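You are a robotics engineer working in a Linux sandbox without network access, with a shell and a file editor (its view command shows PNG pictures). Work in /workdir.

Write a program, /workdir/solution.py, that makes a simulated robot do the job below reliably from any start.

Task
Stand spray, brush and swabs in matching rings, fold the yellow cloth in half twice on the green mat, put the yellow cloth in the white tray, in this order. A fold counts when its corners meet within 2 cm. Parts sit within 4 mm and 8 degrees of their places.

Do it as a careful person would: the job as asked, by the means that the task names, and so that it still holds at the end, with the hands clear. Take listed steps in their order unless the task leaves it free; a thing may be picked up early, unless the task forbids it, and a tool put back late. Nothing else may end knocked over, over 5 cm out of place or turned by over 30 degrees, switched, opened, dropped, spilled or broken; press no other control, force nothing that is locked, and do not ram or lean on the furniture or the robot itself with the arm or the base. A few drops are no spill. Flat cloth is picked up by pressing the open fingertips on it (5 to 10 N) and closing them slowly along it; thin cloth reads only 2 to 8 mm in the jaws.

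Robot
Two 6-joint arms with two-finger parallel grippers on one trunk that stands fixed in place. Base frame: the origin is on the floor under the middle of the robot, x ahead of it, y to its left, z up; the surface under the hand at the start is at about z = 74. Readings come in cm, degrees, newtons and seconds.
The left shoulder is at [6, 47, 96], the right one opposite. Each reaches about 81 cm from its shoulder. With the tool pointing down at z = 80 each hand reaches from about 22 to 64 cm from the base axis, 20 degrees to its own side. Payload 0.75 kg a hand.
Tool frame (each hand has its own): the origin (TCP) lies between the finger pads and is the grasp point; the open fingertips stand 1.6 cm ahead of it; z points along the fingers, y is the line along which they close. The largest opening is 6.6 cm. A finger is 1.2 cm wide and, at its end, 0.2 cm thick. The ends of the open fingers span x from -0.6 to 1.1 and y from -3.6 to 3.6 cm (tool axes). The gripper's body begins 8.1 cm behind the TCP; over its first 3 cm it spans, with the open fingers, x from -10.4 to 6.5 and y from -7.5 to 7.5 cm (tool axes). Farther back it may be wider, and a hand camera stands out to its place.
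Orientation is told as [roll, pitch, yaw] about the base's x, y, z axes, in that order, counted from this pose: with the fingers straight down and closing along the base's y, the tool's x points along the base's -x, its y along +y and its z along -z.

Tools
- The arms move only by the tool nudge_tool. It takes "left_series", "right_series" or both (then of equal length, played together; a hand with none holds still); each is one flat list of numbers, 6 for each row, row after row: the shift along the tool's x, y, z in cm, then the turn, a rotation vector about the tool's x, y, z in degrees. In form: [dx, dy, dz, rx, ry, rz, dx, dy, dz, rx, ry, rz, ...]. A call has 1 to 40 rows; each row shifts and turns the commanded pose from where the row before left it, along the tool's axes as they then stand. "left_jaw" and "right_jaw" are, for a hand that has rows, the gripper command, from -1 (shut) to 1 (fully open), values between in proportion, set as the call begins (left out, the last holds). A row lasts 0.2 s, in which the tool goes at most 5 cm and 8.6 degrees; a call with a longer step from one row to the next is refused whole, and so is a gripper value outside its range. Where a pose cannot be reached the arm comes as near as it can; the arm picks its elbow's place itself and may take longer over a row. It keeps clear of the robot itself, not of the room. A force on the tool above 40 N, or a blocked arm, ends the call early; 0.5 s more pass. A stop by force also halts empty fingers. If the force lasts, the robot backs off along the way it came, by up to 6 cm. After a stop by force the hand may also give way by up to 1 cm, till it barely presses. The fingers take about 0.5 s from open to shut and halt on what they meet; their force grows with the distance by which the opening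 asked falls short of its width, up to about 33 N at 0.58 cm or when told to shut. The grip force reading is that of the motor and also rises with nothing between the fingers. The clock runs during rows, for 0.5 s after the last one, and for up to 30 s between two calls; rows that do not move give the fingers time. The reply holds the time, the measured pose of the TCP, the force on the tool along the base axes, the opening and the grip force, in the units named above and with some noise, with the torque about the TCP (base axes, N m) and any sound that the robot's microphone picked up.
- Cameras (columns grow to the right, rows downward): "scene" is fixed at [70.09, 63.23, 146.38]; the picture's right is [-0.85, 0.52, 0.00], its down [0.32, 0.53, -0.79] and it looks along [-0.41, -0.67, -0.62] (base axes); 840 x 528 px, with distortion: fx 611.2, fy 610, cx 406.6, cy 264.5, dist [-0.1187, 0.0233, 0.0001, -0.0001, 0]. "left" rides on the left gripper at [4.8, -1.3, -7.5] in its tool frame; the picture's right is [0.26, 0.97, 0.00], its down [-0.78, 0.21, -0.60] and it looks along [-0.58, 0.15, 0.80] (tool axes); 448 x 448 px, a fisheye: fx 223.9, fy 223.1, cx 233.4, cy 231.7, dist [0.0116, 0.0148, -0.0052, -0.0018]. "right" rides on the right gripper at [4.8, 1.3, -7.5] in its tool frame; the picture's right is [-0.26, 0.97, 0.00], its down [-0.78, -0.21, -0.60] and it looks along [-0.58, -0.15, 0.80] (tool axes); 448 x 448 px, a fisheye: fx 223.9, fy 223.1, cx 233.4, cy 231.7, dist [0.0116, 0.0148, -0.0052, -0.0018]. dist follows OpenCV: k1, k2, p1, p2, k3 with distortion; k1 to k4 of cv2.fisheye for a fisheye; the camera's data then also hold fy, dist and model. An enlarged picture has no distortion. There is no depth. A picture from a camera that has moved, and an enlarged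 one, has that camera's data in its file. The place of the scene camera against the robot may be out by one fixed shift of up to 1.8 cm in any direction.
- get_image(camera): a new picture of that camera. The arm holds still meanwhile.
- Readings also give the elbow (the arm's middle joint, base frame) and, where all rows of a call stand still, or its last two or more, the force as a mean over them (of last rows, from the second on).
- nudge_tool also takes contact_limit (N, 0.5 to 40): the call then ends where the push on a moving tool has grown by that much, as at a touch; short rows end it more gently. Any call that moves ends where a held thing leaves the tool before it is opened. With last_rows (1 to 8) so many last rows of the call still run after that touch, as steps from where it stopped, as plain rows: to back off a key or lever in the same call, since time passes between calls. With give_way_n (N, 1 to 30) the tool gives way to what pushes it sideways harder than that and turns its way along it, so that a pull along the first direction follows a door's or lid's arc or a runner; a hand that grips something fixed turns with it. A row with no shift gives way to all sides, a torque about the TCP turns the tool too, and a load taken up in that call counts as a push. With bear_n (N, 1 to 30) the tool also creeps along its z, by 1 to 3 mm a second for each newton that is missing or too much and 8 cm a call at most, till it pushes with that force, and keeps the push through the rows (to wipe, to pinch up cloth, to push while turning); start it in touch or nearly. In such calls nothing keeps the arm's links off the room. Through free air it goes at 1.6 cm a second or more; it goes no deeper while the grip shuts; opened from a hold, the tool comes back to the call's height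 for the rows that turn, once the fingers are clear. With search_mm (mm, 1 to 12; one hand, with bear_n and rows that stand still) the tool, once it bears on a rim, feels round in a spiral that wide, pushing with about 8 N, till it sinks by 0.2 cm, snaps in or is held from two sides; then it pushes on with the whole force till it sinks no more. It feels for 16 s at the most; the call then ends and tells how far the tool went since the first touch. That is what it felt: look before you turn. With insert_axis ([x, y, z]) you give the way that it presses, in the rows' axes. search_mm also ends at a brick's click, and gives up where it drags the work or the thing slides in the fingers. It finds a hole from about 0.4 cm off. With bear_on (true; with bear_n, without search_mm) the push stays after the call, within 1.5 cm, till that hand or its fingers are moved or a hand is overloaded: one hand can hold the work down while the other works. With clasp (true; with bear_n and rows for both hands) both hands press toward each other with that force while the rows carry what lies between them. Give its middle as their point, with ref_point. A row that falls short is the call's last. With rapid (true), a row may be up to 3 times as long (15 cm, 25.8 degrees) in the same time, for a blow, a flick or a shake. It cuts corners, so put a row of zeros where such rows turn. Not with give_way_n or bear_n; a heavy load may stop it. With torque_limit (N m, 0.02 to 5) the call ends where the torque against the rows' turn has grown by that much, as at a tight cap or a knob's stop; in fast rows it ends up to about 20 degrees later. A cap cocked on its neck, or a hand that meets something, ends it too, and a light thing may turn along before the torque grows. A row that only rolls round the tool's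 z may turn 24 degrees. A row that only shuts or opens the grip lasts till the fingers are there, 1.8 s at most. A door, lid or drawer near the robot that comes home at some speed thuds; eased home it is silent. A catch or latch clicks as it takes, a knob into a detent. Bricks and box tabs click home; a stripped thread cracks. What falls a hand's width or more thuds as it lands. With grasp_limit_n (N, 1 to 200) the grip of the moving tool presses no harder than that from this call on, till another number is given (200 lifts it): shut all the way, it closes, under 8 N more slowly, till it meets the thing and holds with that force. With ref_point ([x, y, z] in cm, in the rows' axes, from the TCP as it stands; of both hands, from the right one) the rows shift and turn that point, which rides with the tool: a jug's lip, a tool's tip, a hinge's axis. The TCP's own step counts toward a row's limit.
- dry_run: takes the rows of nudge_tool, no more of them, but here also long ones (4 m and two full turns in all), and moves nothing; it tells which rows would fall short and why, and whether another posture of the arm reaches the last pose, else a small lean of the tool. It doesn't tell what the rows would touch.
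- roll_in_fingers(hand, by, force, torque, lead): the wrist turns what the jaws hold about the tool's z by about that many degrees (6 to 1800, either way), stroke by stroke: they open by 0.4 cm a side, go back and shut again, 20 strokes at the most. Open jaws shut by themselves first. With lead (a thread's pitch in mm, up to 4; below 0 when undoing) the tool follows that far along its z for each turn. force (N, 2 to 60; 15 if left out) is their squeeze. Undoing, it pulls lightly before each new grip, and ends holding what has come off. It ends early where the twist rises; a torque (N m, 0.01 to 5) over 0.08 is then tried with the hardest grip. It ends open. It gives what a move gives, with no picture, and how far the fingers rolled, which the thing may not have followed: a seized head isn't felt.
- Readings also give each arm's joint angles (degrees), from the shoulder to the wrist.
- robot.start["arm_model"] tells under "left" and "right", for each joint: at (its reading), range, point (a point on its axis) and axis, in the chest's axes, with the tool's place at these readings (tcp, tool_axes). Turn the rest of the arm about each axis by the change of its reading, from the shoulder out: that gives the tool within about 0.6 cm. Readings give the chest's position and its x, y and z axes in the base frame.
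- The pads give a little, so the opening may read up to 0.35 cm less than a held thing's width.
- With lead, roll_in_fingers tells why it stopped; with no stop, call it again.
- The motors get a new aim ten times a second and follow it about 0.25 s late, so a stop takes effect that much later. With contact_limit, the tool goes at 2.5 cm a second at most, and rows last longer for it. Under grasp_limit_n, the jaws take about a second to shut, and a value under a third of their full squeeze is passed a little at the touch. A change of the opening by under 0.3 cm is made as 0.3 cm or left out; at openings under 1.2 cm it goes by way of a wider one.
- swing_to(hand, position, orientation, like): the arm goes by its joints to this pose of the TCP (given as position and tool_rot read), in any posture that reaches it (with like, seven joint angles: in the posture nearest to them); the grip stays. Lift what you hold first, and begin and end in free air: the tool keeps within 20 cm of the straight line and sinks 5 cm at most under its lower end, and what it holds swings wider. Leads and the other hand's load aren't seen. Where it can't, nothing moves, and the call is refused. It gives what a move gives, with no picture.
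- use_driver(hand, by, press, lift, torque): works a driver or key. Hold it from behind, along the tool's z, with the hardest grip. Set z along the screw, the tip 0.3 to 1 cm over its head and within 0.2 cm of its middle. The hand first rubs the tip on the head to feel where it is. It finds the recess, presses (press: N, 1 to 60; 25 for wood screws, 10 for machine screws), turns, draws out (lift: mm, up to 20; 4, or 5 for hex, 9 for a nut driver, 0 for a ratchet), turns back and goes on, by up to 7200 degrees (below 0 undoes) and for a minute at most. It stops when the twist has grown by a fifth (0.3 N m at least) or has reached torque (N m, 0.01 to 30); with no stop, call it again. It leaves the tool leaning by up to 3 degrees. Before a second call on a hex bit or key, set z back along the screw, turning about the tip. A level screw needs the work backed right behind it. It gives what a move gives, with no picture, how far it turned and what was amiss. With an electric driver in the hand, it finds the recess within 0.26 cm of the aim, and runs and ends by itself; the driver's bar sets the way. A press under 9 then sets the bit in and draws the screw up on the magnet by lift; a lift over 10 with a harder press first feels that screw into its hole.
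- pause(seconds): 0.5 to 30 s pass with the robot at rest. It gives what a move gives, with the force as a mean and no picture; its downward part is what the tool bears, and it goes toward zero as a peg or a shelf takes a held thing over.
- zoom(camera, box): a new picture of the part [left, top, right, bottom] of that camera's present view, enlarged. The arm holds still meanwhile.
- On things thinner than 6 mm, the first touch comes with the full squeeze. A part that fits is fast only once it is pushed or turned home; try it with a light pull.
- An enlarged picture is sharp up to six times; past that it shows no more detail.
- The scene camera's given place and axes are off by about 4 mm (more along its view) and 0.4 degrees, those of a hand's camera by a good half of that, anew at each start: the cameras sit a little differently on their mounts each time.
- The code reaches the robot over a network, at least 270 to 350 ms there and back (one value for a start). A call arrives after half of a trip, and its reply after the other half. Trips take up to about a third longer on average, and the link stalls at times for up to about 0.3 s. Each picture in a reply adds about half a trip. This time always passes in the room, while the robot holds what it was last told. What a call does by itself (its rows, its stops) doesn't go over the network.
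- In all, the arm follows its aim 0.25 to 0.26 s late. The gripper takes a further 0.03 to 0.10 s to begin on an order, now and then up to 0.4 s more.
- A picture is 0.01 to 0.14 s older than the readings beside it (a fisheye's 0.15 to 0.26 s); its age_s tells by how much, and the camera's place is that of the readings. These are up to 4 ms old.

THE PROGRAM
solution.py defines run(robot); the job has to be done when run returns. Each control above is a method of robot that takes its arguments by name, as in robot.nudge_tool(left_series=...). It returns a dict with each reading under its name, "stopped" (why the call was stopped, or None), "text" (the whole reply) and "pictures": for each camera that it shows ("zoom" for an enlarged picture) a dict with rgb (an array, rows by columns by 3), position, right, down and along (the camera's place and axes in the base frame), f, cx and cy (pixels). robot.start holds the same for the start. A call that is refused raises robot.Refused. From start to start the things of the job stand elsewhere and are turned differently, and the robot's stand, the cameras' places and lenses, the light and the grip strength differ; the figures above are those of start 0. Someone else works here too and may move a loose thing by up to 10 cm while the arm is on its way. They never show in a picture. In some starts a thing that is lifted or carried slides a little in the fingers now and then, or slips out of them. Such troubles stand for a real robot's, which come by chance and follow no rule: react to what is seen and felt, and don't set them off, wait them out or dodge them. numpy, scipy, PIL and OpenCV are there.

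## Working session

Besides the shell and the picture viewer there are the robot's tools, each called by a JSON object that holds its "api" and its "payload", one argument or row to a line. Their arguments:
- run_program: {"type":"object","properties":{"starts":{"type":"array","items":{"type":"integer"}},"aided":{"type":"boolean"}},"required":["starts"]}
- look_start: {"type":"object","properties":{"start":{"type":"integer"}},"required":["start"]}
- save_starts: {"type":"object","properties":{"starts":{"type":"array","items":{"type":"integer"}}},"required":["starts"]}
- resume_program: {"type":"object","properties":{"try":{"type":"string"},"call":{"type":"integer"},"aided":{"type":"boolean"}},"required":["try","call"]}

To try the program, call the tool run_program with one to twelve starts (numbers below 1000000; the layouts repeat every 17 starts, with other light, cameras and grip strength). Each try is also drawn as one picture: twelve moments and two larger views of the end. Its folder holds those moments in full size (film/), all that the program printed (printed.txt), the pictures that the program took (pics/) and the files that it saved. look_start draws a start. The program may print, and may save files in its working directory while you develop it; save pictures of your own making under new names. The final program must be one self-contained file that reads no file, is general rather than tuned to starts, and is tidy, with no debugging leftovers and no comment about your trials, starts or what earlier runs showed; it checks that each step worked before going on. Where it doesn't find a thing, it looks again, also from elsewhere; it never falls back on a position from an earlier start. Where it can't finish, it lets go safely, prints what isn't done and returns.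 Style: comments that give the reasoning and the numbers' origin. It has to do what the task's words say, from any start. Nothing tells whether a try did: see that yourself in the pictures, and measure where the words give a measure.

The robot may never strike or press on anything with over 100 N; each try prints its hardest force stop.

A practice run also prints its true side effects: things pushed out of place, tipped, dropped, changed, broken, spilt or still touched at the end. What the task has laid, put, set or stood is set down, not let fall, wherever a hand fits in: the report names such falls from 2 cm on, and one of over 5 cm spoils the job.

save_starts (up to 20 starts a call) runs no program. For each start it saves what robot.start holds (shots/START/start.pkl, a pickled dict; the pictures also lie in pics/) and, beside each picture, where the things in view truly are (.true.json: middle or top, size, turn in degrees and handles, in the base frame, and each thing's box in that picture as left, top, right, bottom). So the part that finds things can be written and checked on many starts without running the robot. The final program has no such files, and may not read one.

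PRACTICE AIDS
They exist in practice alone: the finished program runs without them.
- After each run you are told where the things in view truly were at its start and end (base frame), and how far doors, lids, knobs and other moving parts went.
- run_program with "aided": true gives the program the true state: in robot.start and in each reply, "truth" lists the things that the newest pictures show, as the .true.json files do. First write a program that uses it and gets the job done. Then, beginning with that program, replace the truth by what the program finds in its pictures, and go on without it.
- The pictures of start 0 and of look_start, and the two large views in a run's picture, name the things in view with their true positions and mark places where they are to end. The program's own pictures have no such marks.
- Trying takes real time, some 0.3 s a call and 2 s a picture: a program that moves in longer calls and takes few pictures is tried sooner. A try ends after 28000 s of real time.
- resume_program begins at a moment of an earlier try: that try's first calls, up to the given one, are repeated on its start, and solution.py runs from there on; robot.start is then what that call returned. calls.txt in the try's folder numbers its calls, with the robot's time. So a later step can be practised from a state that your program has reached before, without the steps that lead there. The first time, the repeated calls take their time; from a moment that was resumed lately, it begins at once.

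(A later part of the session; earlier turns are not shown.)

```bash
cd /workdir/src; cat h_fold.py
```

```text
def CORNERS(rig, look=True):  # dbg
    if look and LOG.truth: rig.look()  # dbg
    return np.array(TRUE('yellow cloth')) if LOG.truth else np.zeros((4, 3))  # dbg
def STACK(rig, tag, a, look=True):  # dbg
    k = CORNERS(rig, look)[[0, 3, 2, 1]]; d = (k - k[0]) @ np.array([a, np.cross(a, UP), UP]).T  # dbg
    P(tag, 'a', d[1:, 0].round(1), 'b', d[1:, 1].round(1), 'z', d[2:, 2].round(1), 'max %.1f' % max(length(p - q) for p in k for q in k), 'c0', k[0]); return d  # dbg
# ---------------------------------------------------------------- folding the cloth and putting it away

HALF_CLOTH = 16.15   # the cloth is 32.3 cm square
MEET = 2.0           # the task's measure for the corners of a fold
OFF_MIDDLE = 1.8
NIP = 4.4            # from 3.8 cm apart the fingers may raise no ridge, from 5 cm one beside their middle
# The inner layer takes the shorter way round the second crease, so it ends 1.1 to 1.4 cm beyond the outer one
# (measured). The four corners lie closest if the first fold's top layer is laid a little to the left, and the
# second fold's top corner stops short of it.
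LEAD, SHORT = 0.35, 0.95
SWING_END = MAT_TOP + 3.3   # the tips' height at the end of the second fold: over the ridge that the first nip left


class Folder(Fingers):
    def see(self, layers):
        """The cloth's outline, from both hands' cameras and the scene camera, nearer or higher if need be."""
        bench, rig = self.bench, self.rig
        for ahead, height in ((-5 if layers > 1 else -11, 20), (-14, 28), (2, 24)):
            bench.travel({hand: hand.within_reach((bench.mat.middle + [ahead, 15 * hand.side, height], tool_axes(0)))
                          for hand in rig.hands}, jaws={hand: 0 for hand in rig.hands}, step=4.0)
            views = [bench.locate(hand) for hand in rig.hands] + [rig.look()]
            outline = cloth_outline(views, bench.mat, MAT_TOP + layers * LAYER)
            if outline is not None:
                LOG.keep('see', *views); P('SEE', layers, Sheet(outline).size, Sheet(outline).middle[:2], round(bearing(Sheet(outline).away), 1))  # dbg
                return Sheet(outline), views
        raise Trouble("the yellow cloth was not found")

    def watch(self, hand, corner, side):
        """Post a hand's camera over a far corner and a little outside it, from where the layers' edges show."""
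        self.bench.travel({hand: hand.within_reach((corner + [5, 6 * side, 16], tool_axes(0)))},
                          jaws={hand: 0}, step=4.0)
        return self.bench.locate(hand)

    # ---- The first fold. The far corners lie at the end of the arms' reach, so the cloth is taken by its
    # middle line instead: it hangs in two equal halves, and is laid down toward the robot.

    def nip_stance(self, hand, corners, rim):
        """The stance across the middle of a side edge, as near to that edge as the things in the tray allow."""
        along = unit(corners[1] - corners[0])
        out, middle = np.cross(UP, along) * hand.side, corners.mean(0)
        # The ridge rises in the right place from 0.35 cm on the near side to 0.7 cm on the far side (measured).
        middle = middle + along * (OFF_MIDDLE + 0.15)
        middle = middle + along * V['bias'][int(hand.side < 0)]  # dbg
        for inset in np.arange(1.3, 5, 0.3):
            spot = middle + out * ((rim - middle) @ out - inset) - along * NIP / 2
            t = Touch(hand, at_height(spot, MAT_TOP + LAYER), along, -90 * hand.side)
            room = clearance(t.pose(t.middle(NIP), t.axes), NIP, self.bench.obstacles())
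            if room > 1.3:
                break
        P('  stance', hand.name, round(inset, 1), round(room, 1), t.lean)  # dbg
        return t

    def nip(self, sheet, hands):
        """Nip the cloth at the side edges of some hands. Returns the touches that hold it."""
        sides = [[0, 3] if hand.side > 0 else [1, 2] for hand in hands]
        rims = [sheet.rim(sheet.corners[side].mean(0), sheet.left * hand.side) for hand, side in zip(hands, sides)]
        views = self.hover(list(map(self.nip_stance, hands, sheet.corners[sides, :], rims)), NIP, 7.0, shut=True)
        touches = []
        for hand, side, rim, view in zip(hands, sides, rims, views):
            corners = [outermost(view, sheet.corners[k], sum(sheet.normals[k]), 2.0) for k in side]
            LOG.keep('hover1_' + hand.name, view)  # dbg
            rim = rim_in(view, rim, sheet.left * hand.side, 1.5)
            if rim is None or corners[0] is None or corners[1] is None:   # the cloth isn't where it was seen
                P('UNSEEN', hand.name, rim, corners)  # dbg
                return []
            touches.append(self.nip_stance(hand, np.array(corners) - tips_error(view, hand.pose), rim))
        self.press(touches, NIP, 8)   # the task's 5 to 10 N
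        self.gather(touches, 8)
        self.lift(touches, 1.5)
        for t in touches: P('NIP', t.hand.name, NIP, round(V['bias'][int(t.hand.side < 0)] + t.miss, 2), t.hand.opening)  # dbg
        return [t for t in touches if t.holds]

    def take_by_the_middle(self):
        """The touches of the left and the right hand. One that has caught the cloth waits while the other tries again."""
        held = []
        for _ in range(6):
            if not held:
                sheet, _ = self.see(1)
            held += self.nip(sheet, [hand for hand in self.rig.hands if hand not in hands_of(held)])
            V['bias'] = V['bias'] * 0  # dbg
            if len(held) == 2:
                return sorted(held, key=lambda t: -t.hand.side)
        raise Trouble("the cloth could not be picked up by its middle")

    def first_fold(self):
        mat = self.bench.mat
        touches = self.take_by_the_middle()
        away, left = heading(mat.yaw), heading(mat.yaw + 90)
        start = {t: t.point for t in touches}
        middle, span = sum(start.values()) / 2, level(start[touches[0]] - start[touches[1]])
        yaw = wrap(bearing(left) - bearing(span))
        # The spine goes 4.3 cm within the mat's near edge, and as far to the right as the mat allows, where
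        # the right hand can follow all of it in the second fold.
        laid = mat.middle - away * 17.7 - left * np.clip(mat.middle[1] - 1, 0, 3) + UP * 0.6
        # Each half hangs 13.7 cm below the tips. Setting out 5 cm beyond that draws both halves out straight.
        hung = laid + away * (15.5 + 5.0) + UP * (15.5 + 2)

        def lifted(t, share):
            return at_height(start[t], start[t][2] + share * (hung - start[t])[2]), t.axes

        def carried(t, share):
            rotation = turn(UP * yaw * share)
            point = middle + (hung - middle) * share + rotation @ span * t.hand.side / 2
            return at_height(point, hung[2]), rotation @ t.axes

        def lowered(t, share):
            point = hung + level(laid - hung) * share + UP * (laid - hung)[2] * share ** 1.4
            return point + left * length(span) / 2 * t.hand.side, turn(UP * yaw) @ t.axes

        self.follow(touches, lifted, np.linspace(0.2, 1, 5))
        self.follow(touches, carried, np.linspace(0.2, 1, 5), 1.5)
        self.follow(touches, lowered, np.linspace(0, 1, 13)[1:])
        P('LAID', [t.hand.opening for t in touches])  # dbg
        self.let_go(touches)

    def lips(self, sheet, hand, wide):
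        """The top corner at a hand's end of the first fold, and the spine there. None if the corner doesn't show.

        Also returns how far that corner lies within the outline's side, and how far beyond the bottom layer.
        """
        out, away, corner = sheet.left * hand.side, sheet.away, sheet.corners[3 if hand.side > 0 else 2]
        close = self.rig.enlarge(hand, self.watch(hand, corner, hand.side), [corner - out - away * 2.5], 7)
        top = top_corner(close, corner - away * 1.5, out, away)
        LOG.image(close.rgb, 'lip'); LOG.keep('lip_' + hand.name, close, corner=corner, out=out, away=away)  # dbg
        if top is None:
            P('  lips', hand.name, None)  # dbg
            return None

        def rim(view, point, way):
            seen = rim_in(view, sheet.rim(point, way), way, 1.5)
            return sheet.rim(point, way) if seen is None else seen

        within, short = ((rim(close, top - other * 2, way) - top) @ way for way, other in ((out, away), (away, out)))
        # A top layer that is too long hides the bottom one, but it makes the fold wider by half of its excess.
        # The nip's ridge takes up some 1.3 cm of that excess, and a width within 0.5 cm of right tells nothing.
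        lip, spine = (rim(wide, corner - out * 3.5 - away * 8, way) for way in (away, -away))
        excess = 2 * ((lip - spine) @ away - HALF_CLOTH - 0.1)   # the crease bulges by 0.1 cm
        c = CORNERS(self.rig); k = 3 if hand.side > 0 else 2; P('  lips', hand.name, (np.array([sheet.left, sheet.away]) @ (c[k] - c[3 - k])).round(1), np.round([within, short, excess, 2 * ((top - spine) @ away - HALF_CLOTH)], 1))  # dbg
        return top, spine, within, -short if short > 0.45 else (excess + 1.3) * (excess > 1.0)

    def square_up(self):
        """Check the first fold, and slide its top layer to rights. Returns the cloth as it then lies."""
        for rounds_left in range(7, -1, -1):
            sheet, views = self.see(2)
            ends = [self.lips(sheet, hand, view) for hand, view in zip(self.rig.hands, views)]
            if None in ends:
                continue
            tops, spines, within, beyond = zip(*ends)
            # The cloth is no true square: folded straight, its top layer lies about 0.75 cm to the right.
            miss = LEAD - (within[1] - within[0])
            good = max(np.abs(beyond)) < 0.8 and abs(miss) < 0.65
            if good or (rounds_left < 3 and max(np.hypot(beyond, miss)) < 1.5):
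                return sheet
            # The cloth buckles ahead of a finger, so it is always drawn from the side that it is to go to.
            if max(beyond) > 0:
                # Too far back does no harm: a layer that falls short can be drawn exactly to its place.
                strokes = {hand: (spine + sheet.away * (excess + 2.5), -sheet.away * (excess + 1))
                           for hand, spine, excess in zip(self.rig.hands, spines, beyond) if excess > 0}
            else:
                # Drawn sideways, the layer also turns, so that its leading corner loses a third of the way.
                turned = miss - 0.5 * (beyond[0] - beyond[1])
                strokes = {hand: (top - (sheet.left * hand.side + sheet.away) * 3,
                                  sheet.left * miss * 1.15 + sheet.away * (max(turned * hand.side, 0) / 3 - 0.9 * excess))
                           for hand, top, excess in zip(self.rig.hands, tops, beyond)}
            P('DRAG1', *[h.name[0] + str((np.array([sheet.left, sheet.away]) @ s[1]).round(1)) for h, s in strokes.items()])  # dbg
            self.drag(strokes, MAT_TOP + 2 * LAYER)
        raise Trouble("the corners of the first fold don't meet")

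    # ---- The second fold. The right hand takes the right end of the spine, where it gets both layers. It
    # turns that corner over along a diagonal, and then swings it round to the left end of the spine, so that
    # the crease rolls on to the middle line and the free corners follow, drawn out flat.

    def pinch(self, hand, find_rim, rim, out, layers, depth, roll, force):
        """Pinch all layers at a folded edge: one fingertip pins them, the other sweeps in over the mat.

        Returns the touch; None if the edge isn't where it was seen, or wasn't caught.
        """
        z = MAT_TOP + layers * LAYER * 0.8
        opening = (depth + 1.2) / np.cos(np.radians(roll))   # the outer tip lands 1.2 cm beside the cloth
        t = Touch(hand, at_height(rim - out * depth, z), out, 0, roll)
        view, = self.hover([t], opening)
        seen = find_rim(view)
        LOG.keep('hover_' + hand.name, view); P('  rim', None if seen is None else (seen - rim)[:2])  # dbg
        if seen is None:
            return None
        t.spot = at_height(seen - out * depth, z)
        self.press([t], opening, force)
        self.sweep([t], opening, force)
        self.lift([t], 1.0)
        P('PINCHED', t.lean, hand.opening, 'd %.1f' % ((seen - t.spot) @ out))  # dbg
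        return t if t.holds else None

    def second_fold(self):
        rig = self.rig
        for _ in range(4):
            sheet = self.square_up()
            a, b = sheet.left, sheet.away
            spine = sheet.rim(sheet.middle, -b)
            left_end, right_end = (spine + a * ((sheet.rim(spine + b * 4, way) - spine) @ a) for way in (a, -a))
            out = -unit(a + b)

            def corner(view):
                """Where the two edges cross, less the 0.5 cm by which the cloth is rounded off there."""
                side, near = rim_in(view, right_end + b * 3.5, -a, 2.5), rim_in(view, right_end + a * 3.5, -b, 2.5)
                return None if side is None or near is None else side + b * ((near - side) @ b) - out * 0.5

            whole = self.watch(rig.left, sheet.corners[3], 1)
            bottom = outermost(rig.enlarge(rig.left, whole, [sheet.corners[3]], 6), sheet.corners[3], a + b, 2.0)
            c0 = CORNERS(rig)  # dbg
            # A steep roll gets the outer finger under the corner, so that it doesn't draw the bottom layer in.
            t = None if bottom is None else self.pinch(rig.right, corner, right_end - out * 0.5, out, 2, 1.8, 35, 4)
            c = CORNERS(rig) - c0; P('SHEAR', (1.8, 2, 35, 4), (np.array([a, b]) @ c[1]).round(1), (np.array([a, b]) @ c[2]).round(1), (np.array([a, b]) @ (c0[2] - c0[1])).round(1))  # dbg
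            if t:
                break
        else:
            raise Trouble("the cloth could not be gripped for the second fold")

        self.steer(t, self.swing(t, level(left_end + right_end) / 2, a, b), whole, bottom, a, b)
        if not t.holds:
            raise Trouble("the cloth slipped out of the fingers in the second fold")
        self.shift([t], UP * (MAT_TOP + 1.8 - t.point[2]), 0.5)
        self.let_go([t])
        self.bench.park(rig.right)
        self.even_up(rig.left, bottom, a, b, MEET - 0.4)   # the way to the tray may add 0.3 cm

    def swing(self, t, hinge, a, b):
        """Turn the gripped corner over and swing it round the middle of the spine. Returns the hand's last axes."""
        grip, low, high = level(t.spot), t.point[2], MAT_TOP + 2.3   # the tips keep the pinched corner over the cloth

        def image(angle):
            """The grip mirrored in a crease at an angle to the middle line, with slack at first and a pull at last."""
            normal = turn(-UP * angle) @ a
            return grip + normal * (2 * (hinge - grip) @ normal + np.interp(angle, [0, 45], [0.8, -1.0]))

        def over(t, x):
            share = (1 - np.cos(np.pi * x)) / 2
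            height = low + (high - low) * share + 6 * np.sin(np.pi * x)
            return grip + (image(45) - grip) * share + UP * height, t.rolled(t.roll * (1 - share), share)

        def swung(t, angle):
            height = high + (SWING_END - high) * smooth_step((20 - angle) / 14)
            return image(angle) + UP * height, turn(UP * (90 - 2 * angle)) @ t.rolled(0, 1)

        # The top half lands up to 4 degrees ahead of the hand, and can be drawn on but not pushed back.
        self.follow([t], over, np.linspace(0.05, 1, 20))
        self.follow([t], swung, np.linspace(43, 5.5, 20))
        return swung(t, 5.5)[1]

    def steer(self, t, axes, whole, bottom, a, b):
        """Draw the held half on till its corners lie on the bottom one, as the left hand's camera shows them."""
        skew = 0
        for _ in range(8):
            corners = self.stack_corners(self.rig.left, whole, bottom - a, a, b)
            if corners is None:
                break
            top, leftmost, farthest = corners
            # A pinch that took more of the outer layer lets the inner one peep out at the far side. That one
            # can't be moved afterwards but the top one can, so then it is the inner corner that is placed.
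            if (farthest - bottom) @ b > 0.25:
                skew = (farthest - top) @ b
            further = max(skew - 0.5, 0)
            short, beyond = (bottom - top) @ a - SHORT + further, (top - bottom) @ b + further
            if (leftmost - bottom) @ a > 0.25:   # a layer already peeps out at the left
                short = min(short, 0.5 - (leftmost - bottom) @ a)
            P('  top', np.round([(top - bottom) @ a, (top - bottom) @ b, (leftmost - bottom) @ a, skew], 1))  # dbg
            if short < 0.5 and abs(beyond) < 0.5:
                break
            # The corner goes up to 1.6 times as far as the hand. The top half pivots at the crease's far
            # end: what the corner lies too far away, a turn takes back.
            short, beyond = np.clip(short, 0, 3), np.clip(beyond, -2, 2)
            axes = turn(-UP * np.degrees(0.6 * beyond / HALF_CLOTH)) @ axes
            goal = at_height(t.point + 0.6 * (a * short - (a + b) * beyond), SWING_END)
            self.rig.move({t.hand: [t.within_reach(goal, axes)]}, step=0.5, hold=1)

    def stack_corners(self, hand, whole, guess, a, b):
        """Of the twice folded cloth's corners, the top one and those farthest out along a and b; or None."""
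        for guess in (guess, guess - a * 4 + b * 2):   # the second is where a top half ends that lags
            close = self.rig.enlarge(hand, whole, [guess], 6.5)
            top = top_corner(close, guess, a, b)
            LOG.keep('top', close, bottom=guess + a); LOG.image(close.rgb, 'top'); STACK(self.rig, 'TOP', a)  # dbg
            if top is not None:
                outer = [outermost(close, top + way * 2.5, way + (a + b), 5.0) for way in (a, b)]
                if outer[0] is not None and outer[1] is not None:
                    return top, *outer
        return None

    def even_up(self, hand, corner, a, b, enough):
        """Check that the four corners meet, and draw the top one out if it falls short of the others."""
        apart = lag = np.inf
        for attempt in range(5):
            whole = self.watch(hand, corner + (a + b) * (attempt / 2 if apart == np.inf else 0), 1)
            corners = self.stack_corners(hand, whole, corner - a, a, b)
            if corners is None:
                continue
            top, *outer = corners
            way = max((other - top for other in outer), key=length)
            before, lag = lag, length(way) - 0.15   # an edge's shadow begins that far within it
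            apart = max(lag, length(outer[0] - outer[1]))
            P('EVEN', np.round([way @ a, way @ b, apart], 1))  # dbg
            # Once the crease has no slack left, a stroke takes the lower layers along, and does no good.
            if lag < enough or lag > before - 0.3 or attempt == 4:
                break
            self.drag({hand: (top - (a + b) * 2.7, unit(way) * (lag - 0.8))}, corner[2] + 2 * LAYER)
        if apart > MEET + 0.2:
            raise Trouble("the four corners of the cloth were not seen to meet")

    # ---- Into the tray. A folded cloth that hangs falls open, so it is drawn by its last fold, which holds
    # all four layers: along the mat, over the tray's wall and down into the well.

    def put_in_tray(self):
        bench, rig, hand = self.bench, self.rig, self.rig.right
        # A steep roll gets the outer finger under the stack, so that no layer is drawn in more than the others.
        # If that catches nothing, the grip goes deeper and flatter.
        for depth, roll, force in ((1.3, 40, 4), (1.6, 30, 5), (2.0, 20, 6), (2.4, 12, 7), (2.9, 10, 7)):
            sheet, _ = self.see(4)
            if np.abs(sheet.size - HALF_CLOTH).max() > 4:   # the corners' 2 cm, and the creases' bulges
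                raise Trouble("the cloth doesn't lie folded into a quarter")
            bench.park(rig.left)
            bench.find_tray()
            out, extent = -sheet.left, (sheet.outline - sheet.middle) @ sheet.away
            rim = sheet.rim(sheet.middle + sheet.away * (extent.max() + extent.min()) / 2, out)
            t = self.pinch(hand, lambda view: rim_in(view, rim, out, 2.0), rim, out, 4, depth, roll, force)
            if t is None:
                continue
            STACK(rig, 'GRIPPED', -out)  # dbg
            self.draw_in(t)
            self.let_go([t], 1.6)   # opened wider, the outer finger would push the tray's wall
            a, b = heading(bench.tray.yaw + 90), heading(bench.tray.yaw)
            STACK(rig, 'TRAY', a)  # dbg
            if LOG.truth: P('well', (np.array(LOG.truth['yellow cloth']['centre']) - bench.tray.well)[:2], 'top', LOG.truth['yellow cloth']['top_z'], 'tray moved', (np.array(TRUE('white tray')[0]) - bench.tray.middle)[:2])  # dbg
            if self.lies_in_well():
                corner = at_height(bench.tray.well + (a + b) * HALF_CLOTH / 2, TRAY_FLOOR + 2 * LAYER)
                return self.even_up(hand, corner, a, b, MEET - 0.2)
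        raise Trouble("the folded cloth could not be laid in the tray")

    def draw_in(self, t):
        tray = self.bench.tray
        onward = heading(tray.yaw - 90)
        end = at_height(tray.well + onward * 6.9, TRAY_FLOOR + 1.0)   # half the folded cloth, less what is gripped
        # The cloth trails its grip like a cart whose axle lies 11 cm behind. That point is led along a smooth
        # curve, which ends square to the well; the hand keeps ahead of it along the tangent.
        trail, landing = 11, 5
        first, last = level(t.spot - t.out * trail), level(end - onward * (trail + landing))
        third = length(last - first) / 3
        knots = np.array([first, first + t.out * third, last - onward * third, last])

        def axes(way, share):
            """The roll goes over to -12 degrees, which keeps the outer finger off the tray's far wall."""
            return turn(UP * wrap(bearing(way) - bearing(t.out))) @ t.rolled(t.roll * (1 - share) - 12 * share, share)

        def drawn(t, x):
            weights = np.array([(1 - x) ** 2, 2 * x * (1 - x), x * x])
            way = unit(weights @ np.diff(knots, axis=0))
            point = weights @ (knots[:3] + x * np.diff(knots, axis=0))
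            return at_height(point + way * trail, MAT_TOP + 3 + 4 * smooth_step(x / 0.6)), axes(way, x)

        def landed(t, x):
            return end - onward * landing * (1 - x) + UP * (MAT_TOP + 7 - end[2]) * (1 - x ** 1.4), axes(onward, 1)

        self.follow([t], drawn, np.linspace(0, 1, 21), 1.0)
        self.follow([t], landed, np.linspace(0.2, 1, 5), 1.0)

    def lies_in_well(self):
        """Whether the middle of the well is covered, and no cloth hangs out over its walls."""
        bench, hand, tray = self.bench, self.rig.right, self.bench.tray
        bench.travel({hand: (at_height(tray.well, TABLE + 20), tool_axes(0))}, jaws={hand: 0})
        views = [bench.locate(hand), self.rig.look()]
        grid = table_grid(tray.well, WELL_SIZE / 2 + 3, 0.5)
        off_middle = np.abs((grid - tray.well) @ turn(UP * tray.yaw))[:, :2].max(1)
        shares = []
        for points in (grid[off_middle < 6] + UP, grid[off_middle > WELL_SIZE / 2 + 1.5] + UP * 2):
            shown = np.array([view.shows(points) for view in views])
            yellow = np.array([is_yellow(view.colours(points)) for view in views])
            shares.append((yellow & shown).any(0).mean())
        P('IN WELL', np.round(shares, 2)); LOG.keep('well', *views, well=tray.well, yaw=tray.yaw)  # dbg
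        return shares[0] > 0.8 and shares[1] < 0.03
```

```bash
cd /workdir/src; cat g_cloth.py b_rig.py
```

```text
# ---------------------------------------------------------------- seeing the cloth

LAYER = 0.2   # the cloth's thickness


def level(vector):
    return at_height(vector, 0)


def is_cloth(view, points):
    """Red against blue tells the cloth (0.28 and more) from mat and tray (under 0.05), also in the shade."""
    red, _, blue = np.moveaxis(view.colours(points), -1, 0)
    return (red - blue) / (red + blue + 20) > 0.13


def cloth_outline(views, mat, z):
    """The outline of what is yellow in some view and green in none; None if the mat has no more than a scrap of it."""
    step, half = 0.2, 36
    grid = table_grid(mat.middle, half, step) + UP * (z - TABLE)
    on_mat, side = mat.holds(grid), round(len(grid) ** 0.5)
    yellow, green = np.zeros((2, len(grid)), bool)
    for view in views:
        colours, shown = view.colours(grid), view.shows(grid)
        hue, found = hsv(colours)[0], is_yellow(colours) & shown
        if (found & on_mat).any():
            # A colour cast can lift the wooden top beside the table to hue 44, but it stays 10 under the cloth.
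            yellow |= found & (hue > min(np.median(hue[found & on_mat]) - 9, 46))
        green |= is_green(colours) & shown
    area = (yellow & ~green).reshape(side, side).astype(np.uint8)
    # The rim of that top may pass for yellow too, but only in strips under 2 cm wide.
    area &= cv2.dilate(cv2.morphologyEx(area, cv2.MORPH_OPEN, np.ones((11, 11))), np.ones((7, 7)))
    area = cv2.morphologyEx(area, cv2.MORPH_OPEN, np.ones((3, 3)))
    LOG.image(np.dstack([area * 255, yellow.reshape(side, side) * np.uint8(255), green.reshape(side, side) * np.uint8(100)]).transpose(1, 0, 2)[::-1, ::-1].copy(), 'map')  # dbg
    patches = cv2.connectedComponents(area)[1]
    sizes = np.bincount(patches.ravel(), on_mat & (area.ravel() > 0)) * step ** 2
    if sizes.max() < 80:
        return None
    patch = (patches == np.argmax(sizes)).astype(np.uint8)
    contour = cv2.findContours(patch, cv2.RETR_EXTERNAL, cv2.CHAIN_APPROX_NONE)[0][0]
    return grid.reshape(side, side, 3)[contour[:, 0, 1], contour[:, 0, 0]]


class Sheet:
    """The cloth as it lies, open or folded: a four-sided figure.

    Its corners are counted from the near left one: near left, near right, far right, far left.
    """

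    def __init__(self, outline):
        self.outline = outline
        yaw = (cv2.minAreaRect(outline[:, :2].astype(np.float32))[2] + 45) % 90 - 45
        self.away, self.left = heading(yaw), heading(yaw + 90)
        self.normals = [(a * self.away, b * self.left) for a, b in ((-1, 1), (-1, -1), (1, -1), (1, 1))]
        self.corners = np.array([outline[np.argmax(outline @ (a + b))] for a, b in self.normals])
        self.middle = self.corners.mean(0)
        self.size = np.array([np.ptp(outline @ self.away), np.ptp(outline @ self.left)])

    def rim(self, point, out):
        """Where the outline is crossed, going out from a point."""
        offsets = self.outline - point
        beside = np.abs(offsets @ np.cross(UP, out))
        return point + out * (offsets @ out)[beside < beside.min() + 0.8].max()


def rim_in(view, guess, out, reach):
    """Where the cloth's outline crosses the line through a guess; None if it doesn't show there."""
    steps = np.arange(-reach, reach, 0.05)
    lines = guess + np.linspace(-1.5, 1.5, 13)[:, None, None] * np.cross(UP, out) + steps[:, None] * out
    ends = np.argmin(is_cloth(view, lines), 1)
    seen = (ends > 0) & view.shows(lines[np.arange(len(ends)), ends] + 0.2 * out)
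    return guess + out * np.median(steps[ends[seen]]) if seen.sum() > 2 else None


def outermost(view, guess, out, reach):
    """The point of the cloth near a guess that lies farthest in a direction; None if its end doesn't show."""
    points = table_grid(guess, reach, 0.05) + UP * (guess[2] - TABLE)
    side = round(len(points) ** 0.5)
    cloth = cv2.morphologyEx(is_cloth(view, points).reshape(side, side).astype(np.uint8), cv2.MORPH_OPEN, np.ones((4, 4)))
    if not cloth.any():
        return None
    # The floor beyond the table's edge is reddish too: only the patch that lies farthest inward is the cloth.
    patches = cv2.connectedComponents(cloth)[1].ravel()
    points = points[patches == patches[np.argmin(np.where(patches, points @ out, np.inf))]]
    point = points[np.argmax(points @ out)]
    return point if np.abs(point - guess).max() < reach - 0.15 and view.shows(point + 0.2 * unit(out)) else None


def tips_error(view, pose):
    """How far the shut fingertips, dark on the cloth, lie aside from where a hand's camera is told they are."""
    aside, ahead = np.arange(-1, 1.01, 0.02), np.arange(1.6, -0.4, -0.02)
    light = view.colours(pose[0] + np.stack(np.broadcast_arrays(ahead, aside[:, None], TIP), -1) @ pose[1].T).sum(-1)
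    free = (light > 0.4 * (light.max() + light.min())).sum(1)
    return pose[1][:, 1] * np.clip(aside[free <= free.min() + 5].mean(), -0.5, 0.5)


def edge_marks(view, guess, out, along):
    """A map round a guess, and on it marks over 0 where an edge that faces `out` runs for 2.5 cm up to the point.

    An edge on the layer under it shows as a thin shadow, 5 % darker or more; the nap varies by 2 %.
    """
    steps = np.arange(-7.5, 5, 0.05)
    grid = guess + steps[:, None, None] * out + steps[:, None] * along
    light = np.log(view.colours(grid)[..., :2].sum(-1) + 20)
    cloth = is_cloth(view, grid) & view.shows(grid) & view.shows(grid + 0.5 * (out + along))
    before, earlier = np.roll(light, 4, 0), np.roll(light, 8, 0)
    fall = np.clip(before - light - np.maximum(earlier - before, 0), -0.03, 0.05) * np.roll(cloth, 4, 0)
    # Lines of 50 steps, at slants of up to 16 degrees.
    lines = [cv2.line(np.zeros((31, 51), np.float32), (48, 15), (0, 15 + rise), 1) for rise in range(-14, 15)]
    marks = np.max([cv2.filter2D(fall.astype(np.float32), -1, line / line.sum(), anchor=(50, 15)) for line in lines], 0)
    marks[:10] = marks[:, :50] = 0   # here the rolls and the lines leave the map
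    return grid, marks - 0.028


def top_corner(view, guess, a, b):
    """The corner of the top layer, where edges that face a and b meet within 5 cm of a guess; or None.

    The top layer hides all that lies within its corner. So it is the innermost of the corners whose two edges
    run on inward past all the others; a lower corner that peeps out at one side has an edge that ends at it.
    """
    grid, side = edge_marks(view, guess, a, b)
    lip = edge_marks(view, guess, b, a)[1].T
    marks = np.minimum(side, lip)
    count, labels = cv2.connectedComponents((marks > 0).astype(np.uint8))
    # A true corner's mark reaches 0.02; specks of the nap stay under 0.004.
    corners = [np.average(np.argwhere(labels == k), 0, marks[labels == k]).round().astype(int)
               for k in range(1, count) if marks[labels == k].max() > 0.005]
    if not corners:
        return None
    row, column = np.min(corners, 0)
    whole = [(i, j) for i, j in corners if min(side[i - 8:i + 9, column].max(), lip[row, j - 8:j + 9].max()) > 0]
    return grid[tuple(min(whole or corners, key=sum))]


# ---------------------------------------------------------------- touching the cloth

def smooth_step(x):
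    x = np.clip(x, 0, 1)
    return x * x * (3 - 2 * x)


class Touch:
    """A hand's stance on the cloth: one fingertip on `spot`, the other toward `out` from it.

    A positive roll lowers the outer fingertip. Of the two yaws that close along `out`, the nearer to `yaw`
    is taken. Both tips must touch, so the tool may lean only in the plane of its pads: as little as the arm allows.
    `shift` is the way that the fingers are to slide.
    """

    def __init__(self, hand, spot, out, yaw, roll=0.0, shift=np.zeros(3)):
        self.hand, self.spot, self.out, self.roll = hand, spot, out, roll
        self.yaw = min((bearing(out) + 90, bearing(out) - 90), key=lambda choice: abs(wrap(choice - yaw)))
        for self.lean in sorted(range(-40, 41, 2), key=abs) + [0]:
            self.axes = self.rolled(roll)
            self.tip = np.array([np.clip(0.06 * self.lean, -0.6, 0.6), 0, TIP])   # leaning, a tip stands on its corner
            # The soft joints make 8 N from a command some 5 cm under the surface, so that must be in reach too.
            self.feasible = all(hand.reaches(self.pose(spot + offset, self.axes))
                                for offset in (UP * 5, -UP * 6, shift - UP * 6))
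            if self.feasible:
                break

    def rolled(self, roll, share=0.0):
        """The tool's axes at a roll, with a share of the lean taken out."""
        return turn(np.cross(UP, self.out) * roll) @ tool_axes(self.yaw, self.lean * (1 - share))

    def pose(self, point, axes):
        return point - axes @ self.tip, axes

    def within_reach(self, point, axes):
        return self.hand.within_reach(self.pose(point, axes), self.tip)

    def middle(self, opening):
        """Where the middle between the tips belongs at an opening: the inner one on its spot, neither in the mat."""
        rise, run = opening * np.sin(np.radians(self.roll)), opening * np.cos(np.radians(self.roll))
        return at_height(self.spot + self.out * run / 2, max(self.spot[2], MAT_TOP + rise) - rise / 2)

    @property
    def point(self):
        """The middle between the fingertips."""
        return self.hand.pose[0] + self.hand.pose[1] @ self.tip

    @property
    def holds(self):
        """Cloth in the jaws reads 0.17 or more, empty jaws read 0."""
        return self.hand.opening > 0.12


def hands_of(touches):
    return [touch.hand for touch in touches]


def jaws_of(touches, opening):
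    return {touch.hand: opening for touch in touches}


def bearing_down(touches, force):
    """The options of a call that presses straight down, however the tools lean."""
    return {"bear_n": force, "insert_axis": unit(sum(-UP @ t.hand.pose[1] for t in touches)).round(3).tolist()}


class Fingers:
    """The small movements of which all work on the cloth is made, for one hand or for both at once."""

    def __init__(self, bench):
        self.bench, self.rig = bench, bench.rig

    def hover(self, touches, opening, height=4.5, shut=False):
        """Bring hands over their spots, and let their cameras tell where they truly are."""
        self.bench.travel({t.hand: t.pose(t.middle(opening) + UP * height, t.axes) for t in touches},
                          jaws=jaws_of(touches, 0 if shut else opening))
        return [self.bench.locate(t.hand) for t in touches]

    def press(self, touches, opening, force):
        """Set the fingertips down. Where they stop tells the hand's height better than its camera did."""
        self.rig.move({t.hand: [t.pose(t.middle(opening) + UP * height, t.axes) for height in (2.5, -0.2)]
                       for t in touches}, step=0.6, pressing=True, jaws=jaws_of(touches, opening))
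        self.rig.stay(hands_of(touches), 7, **bearing_down(touches, force))
        for t in touches:
            miss = t.point - t.middle(opening)
            P('  touch', t.hand.name, t.lean, miss, LOG.calls[-1][t.hand.name]['F'])  # dbg
            if abs(miss[2]) < 1.2:   # farther off, it isn't the flat cloth that has stopped them
                t.hand.correct(-UP * (miss[2] + 0.07), np.eye(3))   # the cloth gives a little
            t.spot = t.spot + level(miss)
            t.miss = miss @ t.out  # dbg

    def gather(self, touches, force):
        """Shut slowly while pressing, so that the cloth rises between the fingers."""
        for _ in range(3):   # the call may end early, when the ridge gives way in the jaws
            if not self.rig.stay(hands_of(touches), 14, jaws=jaws_of(touches, 0), grasp_limit_n=7.9,
                                 **bearing_down(touches, force)):
                break
        self.rig.stay(hands_of(touches), 3, jaws=jaws_of(touches, 0), grasp_limit_n=200)

    def sweep(self, touches, opening, force):
        """Shut by small steps while the hands follow, so that the inner fingers stay put."""
        for step in [*np.arange(opening - 0.7, 1.15, -0.7), 0]:   # the gripper takes no finer steps under 1.2
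            self.rig.push({t.hand: at_height(t.middle(step) - t.point, (t.middle(step) - t.middle(opening))[2])
                           for t in touches}, 2, jaws=jaws_of(touches, step), grasp_limit_n=200,
                          **bearing_down(touches, force))
            opening = step
        self.rig.stay(hands_of(touches), 3, jaws=jaws_of(touches, 0))

    def stroke_stance(self, hand, spot, shift):
        """The stance for a stroke that keeps the hand's housing clear of the things in the rings."""
        radial, others = bearing(spot - hand.shoulder), self.bench.obstacles()
        for yaw in radial + np.array([0, 45, -45, 90, -90, 135, -135]):
            t = Touch(hand, spot, heading(yaw + 90), yaw, shift=shift)
            room = min(clearance(t.pose(point, t.axes), 0, others) for point in (spot, spot + shift))
            if t.feasible and room > 1.8:
                P('  stroke', hand.name, round(yaw - radial), t.lean, round(room, 1))  # dbg
                return t
        raise Trouble("there is no room to stroke the cloth straight")

    def drag(self, strokes, z):
        """Slide the top layer with shut fingers, by a (spot, shift) for each hand; the layers under it stay."""
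        touches = [self.stroke_stance(hand, at_height(spot, z), shift) for hand, (spot, shift) in strokes.items()]
        self.hover(touches, 0)
        self.press(touches, 0, 4)
        goals = {t: t.point + strokes[t.hand][1] for t in touches}
        for _ in range(3):   # friction keeps a hand up to 0.5 cm behind its command
            rest = {t.hand: level(goal - t.point) for t, goal in goals.items()}
            most = max(rest[hand] @ unit(shift) for hand, (_, shift) in strokes.items())
            if most < 0.15:
                break
            self.rig.push(rest, int(most / 0.5) + 1, **bearing_down(touches, 4))
            P('  dragged', *[(t.point - goals[t])[:2].round(1) for t in touches])  # dbg
        for t in touches:
            t.spot = t.point
        self.lift(touches, 3)

    def lift(self, touches, height):
        """Pressing has crept the command down by an unknown length, so it is taken back until the tips rise."""
        for _ in range(5):
            for t in touches:
                t.hand.goal = t.hand.read
            self.rig.move({t.hand: [raised(t.hand.pose, max(height, 1.0))] for t in touches}, step=1.0)
            touches = [t for t in touches if t.point[2] < t.spot[2] + height / 3]
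            if not touches:
                break

    def follow(self, touches, place, shares, step=1.2):
        """Lead the fingertips along place(touch, share) = (point, axes)."""
        return self.rig.move({t.hand: [t.within_reach(*place(t, share)) for share in shares] for t in touches},
                             step=step, hold=1)

    def shift(self, touches, offset, step=1.0, **options):
        self.rig.move({t.hand: [t.within_reach(t.point + offset, t.hand.pose[1])] for t in touches}, step=step, **options)

    def let_go(self, touches, opening=2.5):
        self.rig.stay(hands_of(touches), 3, jaws=jaws_of(touches, opening))
        self.shift(touches, UP * 6)

    def put_down(self):
        """Lower any cloth that is still in the fingers, and let go of it."""
        touches = [Touch(hand, hand.pose[0], heading(0), 0) for hand in self.rig.hands if 0.12 < hand.opening < 1.0]
        if touches:
            self.shift(touches, UP * min(TRAY_RIM + 0.5 - min(t.point[2] for t in touches), 0))
            self.let_go(touches)


# ---------------------------------------------------------------- the robot

FULL_OPENING = 6.6
TIP = 1.6            # the fingertips stand this far ahead of the TCP
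# Friction lets each joint rest anywhere within so many degrees of its aim (measured with small steps).
DEAD_BAND = np.array([0.14, 1.05, 0.42, 0.12, 0.23, 0.12])
# How far the joints' zero marks (degrees) and the arm's base (cm) may be off, and how well one look places the hand.
OFFSET_SPREAD = np.array([1, 1, 1, 3, 3, 3, 0.5, 0.5, 0.5])
LOOK_SPREAD = np.repeat([0.25, 0.7], 3)
SAG = 0.033          # degrees that the shoulder hangs lower for each further cm of reach (measured)


def finger_corners(opening, side):
    """Corners of one finger in the tool frame: a wedge that widens from its tip to 5.2 by 2.7 cm."""
    levels = ((TIP, 0.6, 0.0, 0.3), (-3.5, 2.7, 0.0, 2.7), (-8.1, 2.3, 0.0, 2.7))
    return np.array([[x, side * (opening / 2 + y), z]
                     for z, half, *faces in levels for x in (-half, half) for y in faces])


class Hand:
    """One hand: its readings, its arm's geometry, and how far it truly lies from where it is read.

    Most of that error comes from the joints' zero marks, which are off by a few degrees. These offsets are
    learnt from what the hand's camera sees. The rest is kept as it is from one look to the next.
    """

    def __init__(self, name, start):
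        self.name = name
        self.side = 1 if name == "left" else -1
        model = start["arm_model"][name]
        chain = np.array([model["point"][k] for k in (1, 3, 5)] + [model["tcp"]], float)
        self.shoulder = start["chest position"] + chain[0] @ start["chest axes"]
        self.upper_arm, self.forearm, self.wrist_to_tcp = length(np.diff(chain, axis=0))
        self.offsets, self.rest = np.zeros(9), np.zeros(6)   # of six joints and the arm's base; a shift and a turn
        self.knowledge, self.evidence = np.diag(OFFSET_SPREAD ** -2), np.zeros(9)   # their normal equations
        self.slack = np.zeros(6)   # where each joint's aim lies in its dead band
        self.first_posture = list(start[name + "_joint angles"])
        self.note(start)
        self.anchor()

    def note(self, reply):
        angles = Rotation.from_euler("xyz", reply[self.name + "_tool_rot"], degrees=True)
        self.read = np.array(reply[self.name + "_position"], float), angles.as_matrix() @ FINGERS_DOWN
        self.opening = reply[self.name + "_finger_gap"]
        self.correct()

    def influence(self, read):
        return np.c_[self.jacobian(read), np.eye(6, 3)]

    def error(self, read):
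        """The shift, and the turn about the TCP, from a read pose to the true one."""
        error = self.influence(read) @ self.offsets + self.rest
        return error[:3], turn(error[3:])

    def correct(self, shift=np.zeros(3), rotation=np.eye(3), learn=False):
        """Move the true pose. With `learn`, all of it has been measured, and it tells about the joints."""
        influence, known = self.influence(self.read), self.error(self.read)
        self.shift, self.rotation = known[0] + shift, rotation @ known[1]
        self.pose = self.read[0] + self.shift, self.rotation @ self.read[1]
        error = np.r_[self.shift, turn_vector(self.rotation)]
        if learn:
            weighted = influence.T / LOOK_SPREAD ** 2
            self.knowledge, self.evidence = self.knowledge + weighted @ influence, self.evidence + weighted @ error
            self.offsets = np.linalg.solve(self.knowledge, self.evidence)
        self.rest = error - influence @ self.offsets

    def as_read(self, pose):
        shift, rotation = self.shift, self.rotation
        for _ in range(2):
            shift, rotation = self.error((pose[0] - shift, rotation.T @ pose[1]))
        return pose[0] - shift, rotation.T @ pose[1]

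    def elbow_and_wrist(self, read):
        wrist = read[0] - self.wrist_to_tcp * read[1][:, 2]
        span = wrist - self.shoulder
        along = (length(span) + (self.upper_arm ** 2 - self.forearm ** 2) / length(span)) / 2
        rise = np.sqrt(max(self.upper_arm ** 2 - along ** 2, 4.0))
        return self.shoulder + along * unit(span) + rise * across(unit(span), UP), wrist

    def spans(self, elbow, wrist, spare):
        """Whether the arm has so many cm of its length left. The shoulder's range ends 8.8 degrees above level."""
        return (length(wrist - self.shoulder) < self.upper_arm + self.forearm - spare
                and unit(elbow - self.shoulder)[2] > np.sin(np.radians(10)))

    def within_reach(self, pose, pivot=np.zeros(3)):
        """A pose, leant about a point of the tool away from the shoulder as far as reach asks for."""
        point, hinge = pose[0] + pose[1] @ pivot, heading(bearing(pose[0] - self.shoulder) - 90)
        for lean in range(60):
            axes = turn(hinge * lean) @ pose[1]
            leant = point - axes @ pivot, axes
            if self.spans(*self.elbow_and_wrist(self.as_read(leant)), 2.0):
                break
        return leant

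    def reaches(self, pose):
        """Whether the arm takes a pose with something to spare at each of its limits."""
        read = self.as_read(pose)
        elbow, wrist = self.elbow_and_wrist(read)
        _, closing, fingers = read[1].T
        # The last joint's turn, counted on from that of an upright tool so that it doesn't wrap round.
        upright, hinge = wrap(bearing(wrist - self.shoulder) - bearing(closing) + 90), np.cross(wrist - elbow, fingers)
        roll = upright + wrap(np.degrees(np.arctan2(np.cross(hinge, closing) @ fingers, hinge @ closing)) - upright)
        # That joint ends at 175 degrees. A wrist that is straight, or bent the other way, spins the forearm.
        return (self.spans(elbow, wrist, 1.2) and abs(roll) < 169
                and unit(wrist - elbow) @ fingers < np.cos(np.radians(20))
                and unit(hinge) @ unit(np.cross(UP, wrist - self.shoulder)) > np.cos(np.radians(120)))

    def jacobian(self, read):
        """How the tool shifts and turns for one degree of each of the six joints."""
        elbow, wrist = self.elbow_and_wrist(read)
        hinge, forearm, tool = unit(np.cross(UP, wrist - self.shoulder)), unit(wrist - elbow), read[1][:, 2]
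        axes = np.array([UP, hinge, hinge, forearm, unit(np.cross(forearm, tool)), tool])
        pivots = np.array([self.shoulder, self.shoulder, elbow, wrist, wrist, wrist])
        return np.c_[np.radians(np.cross(axes, read[0] - pivots)), axes].T

    def joint_steps(self, start, end):
        """The joints' steps between two near poses (damped, for a stretched arm)."""
        jacobian = self.jacobian(end)
        step = np.r_[end[0] - start[0], turn_vector(end[1] @ start[1].T)]
        return np.linalg.solve(jacobian.T @ jacobian + 1e-4 * np.eye(6), jacobian.T @ step)

    def aim_for(self, read):
        """The command under which the arm, with its present slack, rests at a pose."""
        lag = self.slack.copy()
        lag[1] -= SAG * (length((read[0] - self.shoulder)[:2]) - 30)
        step = self.jacobian(read) @ lag
        return read[0] + step[:3], turn(step[3:]) @ read[1]

    def lead(self, start, end):
        """The command for a short step: each joint that has to move is aimed across its dead band first."""
        # The factor lets a step of a tenth of the band ask for all of it, yet ignores the readings' noise.
        self.slack = np.clip(self.slack + 20 * self.joint_steps(start, end), -DEAD_BAND, DEAD_BAND)
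        return self.aim_for(end)

    def anchor(self):
        """Count further steps from where the hand has got to."""
        self.goal, self.aim = self.read, self.aim_for(self.read)


def steps_between(starts, ends, step, angle):
    """Several hands' moves, cut into as many equal steps as the longest needs."""
    count = max(max(length(b[0] - a[0]) / step, length(turn_vector(b[1] @ a[1].T)) / angle, 1)
                for a, b in zip(starts, ends))
    count = int(np.ceil(count))
    return [[blend(a, b, (k + 1) / count) for a, b in zip(starts, ends)] for k in range(count)]


class Rig:
    """The robot's controls, in true poses."""

    def __init__(self, robot):
        self.robot = robot
        self.left, self.right = self.hands = Hand("left", robot.start), Hand("right", robot.start)
        self.scene_error = np.zeros(3), np.eye(3)

    def play(self, hands, stages, jaws=None, hold=0, **options):
        """Lead the commanded poses through stages (one pose a hand). Returns why it was stopped, or None."""
        aims = [[hand.aim for hand in hands]]
        for stage in stages:
            aims += steps_between(aims[-1], stage, 4.9, 8.4)   # the limits of a row
        aims += aims[-1:] * hold
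        rows = np.array([[np.r_[(b[0] - a[0]) @ a[1], turn_vector(a[1].T @ b[1])] for a, b in zip(*pair)]
                         for pair in zip(aims, aims[1:])]).round(4)
        for hand, opening in (jaws or {}).items():
            options[hand.name + "_jaw"] = float(np.clip(2 * opening / FULL_OPENING - 1, -1, 1))
        for first in range(0, len(rows), 40):
            series = {hand.name + "_series": rows[first:first + 40, k].ravel().tolist() for k, hand in enumerate(hands)}
            reply = self.robot.nudge_tool(**series, **options)
            for hand in self.hands:
                hand.note(reply)
            # A row that is out of reach is the call's last, and a stop makes the measured pose the commanded one.
            short = re.search(r"as far as the arm can: row (\d+)", reply["text"])
            for hand, aim in zip(hands, aims[min(first + (int(short[1]) if short else 40), len(rows))]):
                hand.aim = aim
                if reply["stopped"]:
                    hand.goal, hand.aim, hand.slack = hand.read, hand.read, np.zeros(6)
            LOG.call(self, hands, reply, options)  # dbg
            if short or reply["stopped"]:
                break
        return reply["stopped"]

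    def move(self, paths, step=3.0, pressing=False, **options):
        """Take hands through lists of true poses, `step` cm to a row of 0.2 s.

        With `pressing`, what a hand falls short is kept as a push, and the next move goes on from the goal.
        """
        hands = list(paths)
        last, stages = [hand.goal for hand in hands], []
        for poses in zip(*paths.values()):
            for reads in steps_between(last, [hand.as_read(pose) for hand, pose in zip(hands, poses)], step, 6.5):
                stages.append([hand.lead(a, b) for hand, a, b in zip(hands, last, reads)])
                last = reads
        for hand, goal in zip(hands, last):
            hand.goal = goal
        stopped = self.play(hands, stages, **options)
        if not (pressing or stopped):
            for hand in hands:
                hand.anchor()
        return stopped

    def stay(self, hands, rows, **options):
        return self.play(hands, [[hand.aim for hand in hands]], hold=rows - 1, **options)

    def push(self, shifts, rows, **options):
        """Shift the commands of hands that touch something, so that they keep their push."""
        self.play(list(shifts), [[(hand.aim[0] + shift * (k + 1) / rows, hand.aim[1]) for hand, shift in shifts.items()]
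                                 for k in range(rows)], **options)

    def ease(self, hands):
        """Take a push back without moving."""
        for hand in hands:
            hand.goal = hand.read
        self.move({hand: [hand.pose] for hand in hands}, hold=1)

    def unwind(self, hand, pose):
        """Go to a pose by the joints, into the posture of the start: for an arm that has run into its limits."""
        point, axes = hand.as_read(pose)
        angles = Rotation.from_matrix(axes @ FINGERS_DOWN).as_euler("xyz", degrees=True)
        hand.note(self.robot.swing_to(hand=hand.name, position=point.tolist(), orientation=angles.tolist(),
                                      like=hand.first_posture))
        hand.goal, hand.aim, hand.slack = hand.read, hand.read, np.zeros(6)

    def look(self, hand=None, box=None):
        """A picture from a hand's camera or the scene camera, whole or enlarged, in its true place."""
        camera = hand.name if hand else "scene"
        if box is None:
            view = View(self.robot.get_image(camera=camera)["pictures"][camera])
        else:
            view = View(self.robot.zoom(camera=camera, box=box)["pictures"]["zoom"])
        LOG.picture(self, hand, view)  # dbg
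        if hand is None:
            return view.moved(*self.scene_error, view.eye)
        view = view.moved(hand.shift, hand.rotation, hand.read[0])
        point, axes = hand.pose
        for side in (1, -1):
            corners = finger_corners(hand.opening, side)
            # Points along all chords, since a fisheye bends the finger's edges.
            chords = corners[:, None, None] + np.linspace(0, 1, 5)[:, None] * (corners - corners[:, None])[:, :, None]
            chords = chords.reshape(-1, 3)
            view.block(point + chords[chords[:, 2] > -6] @ axes.T, margin=0.02 * view.f[0])
        if view.fisheye:
            pixels = np.dstack(np.meshgrid(*map(np.arange, view.size)))
            # The lens shows 61 degrees to each side, and the gripper's body fills what looks backward.
            rays = view.rays(pixels)
            view.blocked |= (rays @ view.axes[:, 2] < np.cos(np.radians(61))) | (rays @ axes[:, 2] < 0.1)
        return view

    def enlarge(self, hand, whole, points, margin):
        """An enlarged picture of some points, with a margin in cm; `whole` is the camera's present view."""
        pixels = whole.project(points)
        middle = (pixels.min(0) + pixels.max(0)) / 2
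        half = np.ptp(pixels, axis=0) / 2 + margin * whole.f / length(np.mean(points, 0) - whole.eye)
        half = whole.size * np.clip((half / whole.size).max(), 1 / 12, 1 / 3)   # sharp up to six times
        middle = np.clip(middle, half, whole.size - half)
        return self.look(hand, [int(x) for x in np.r_[middle - half, middle + half]])
```

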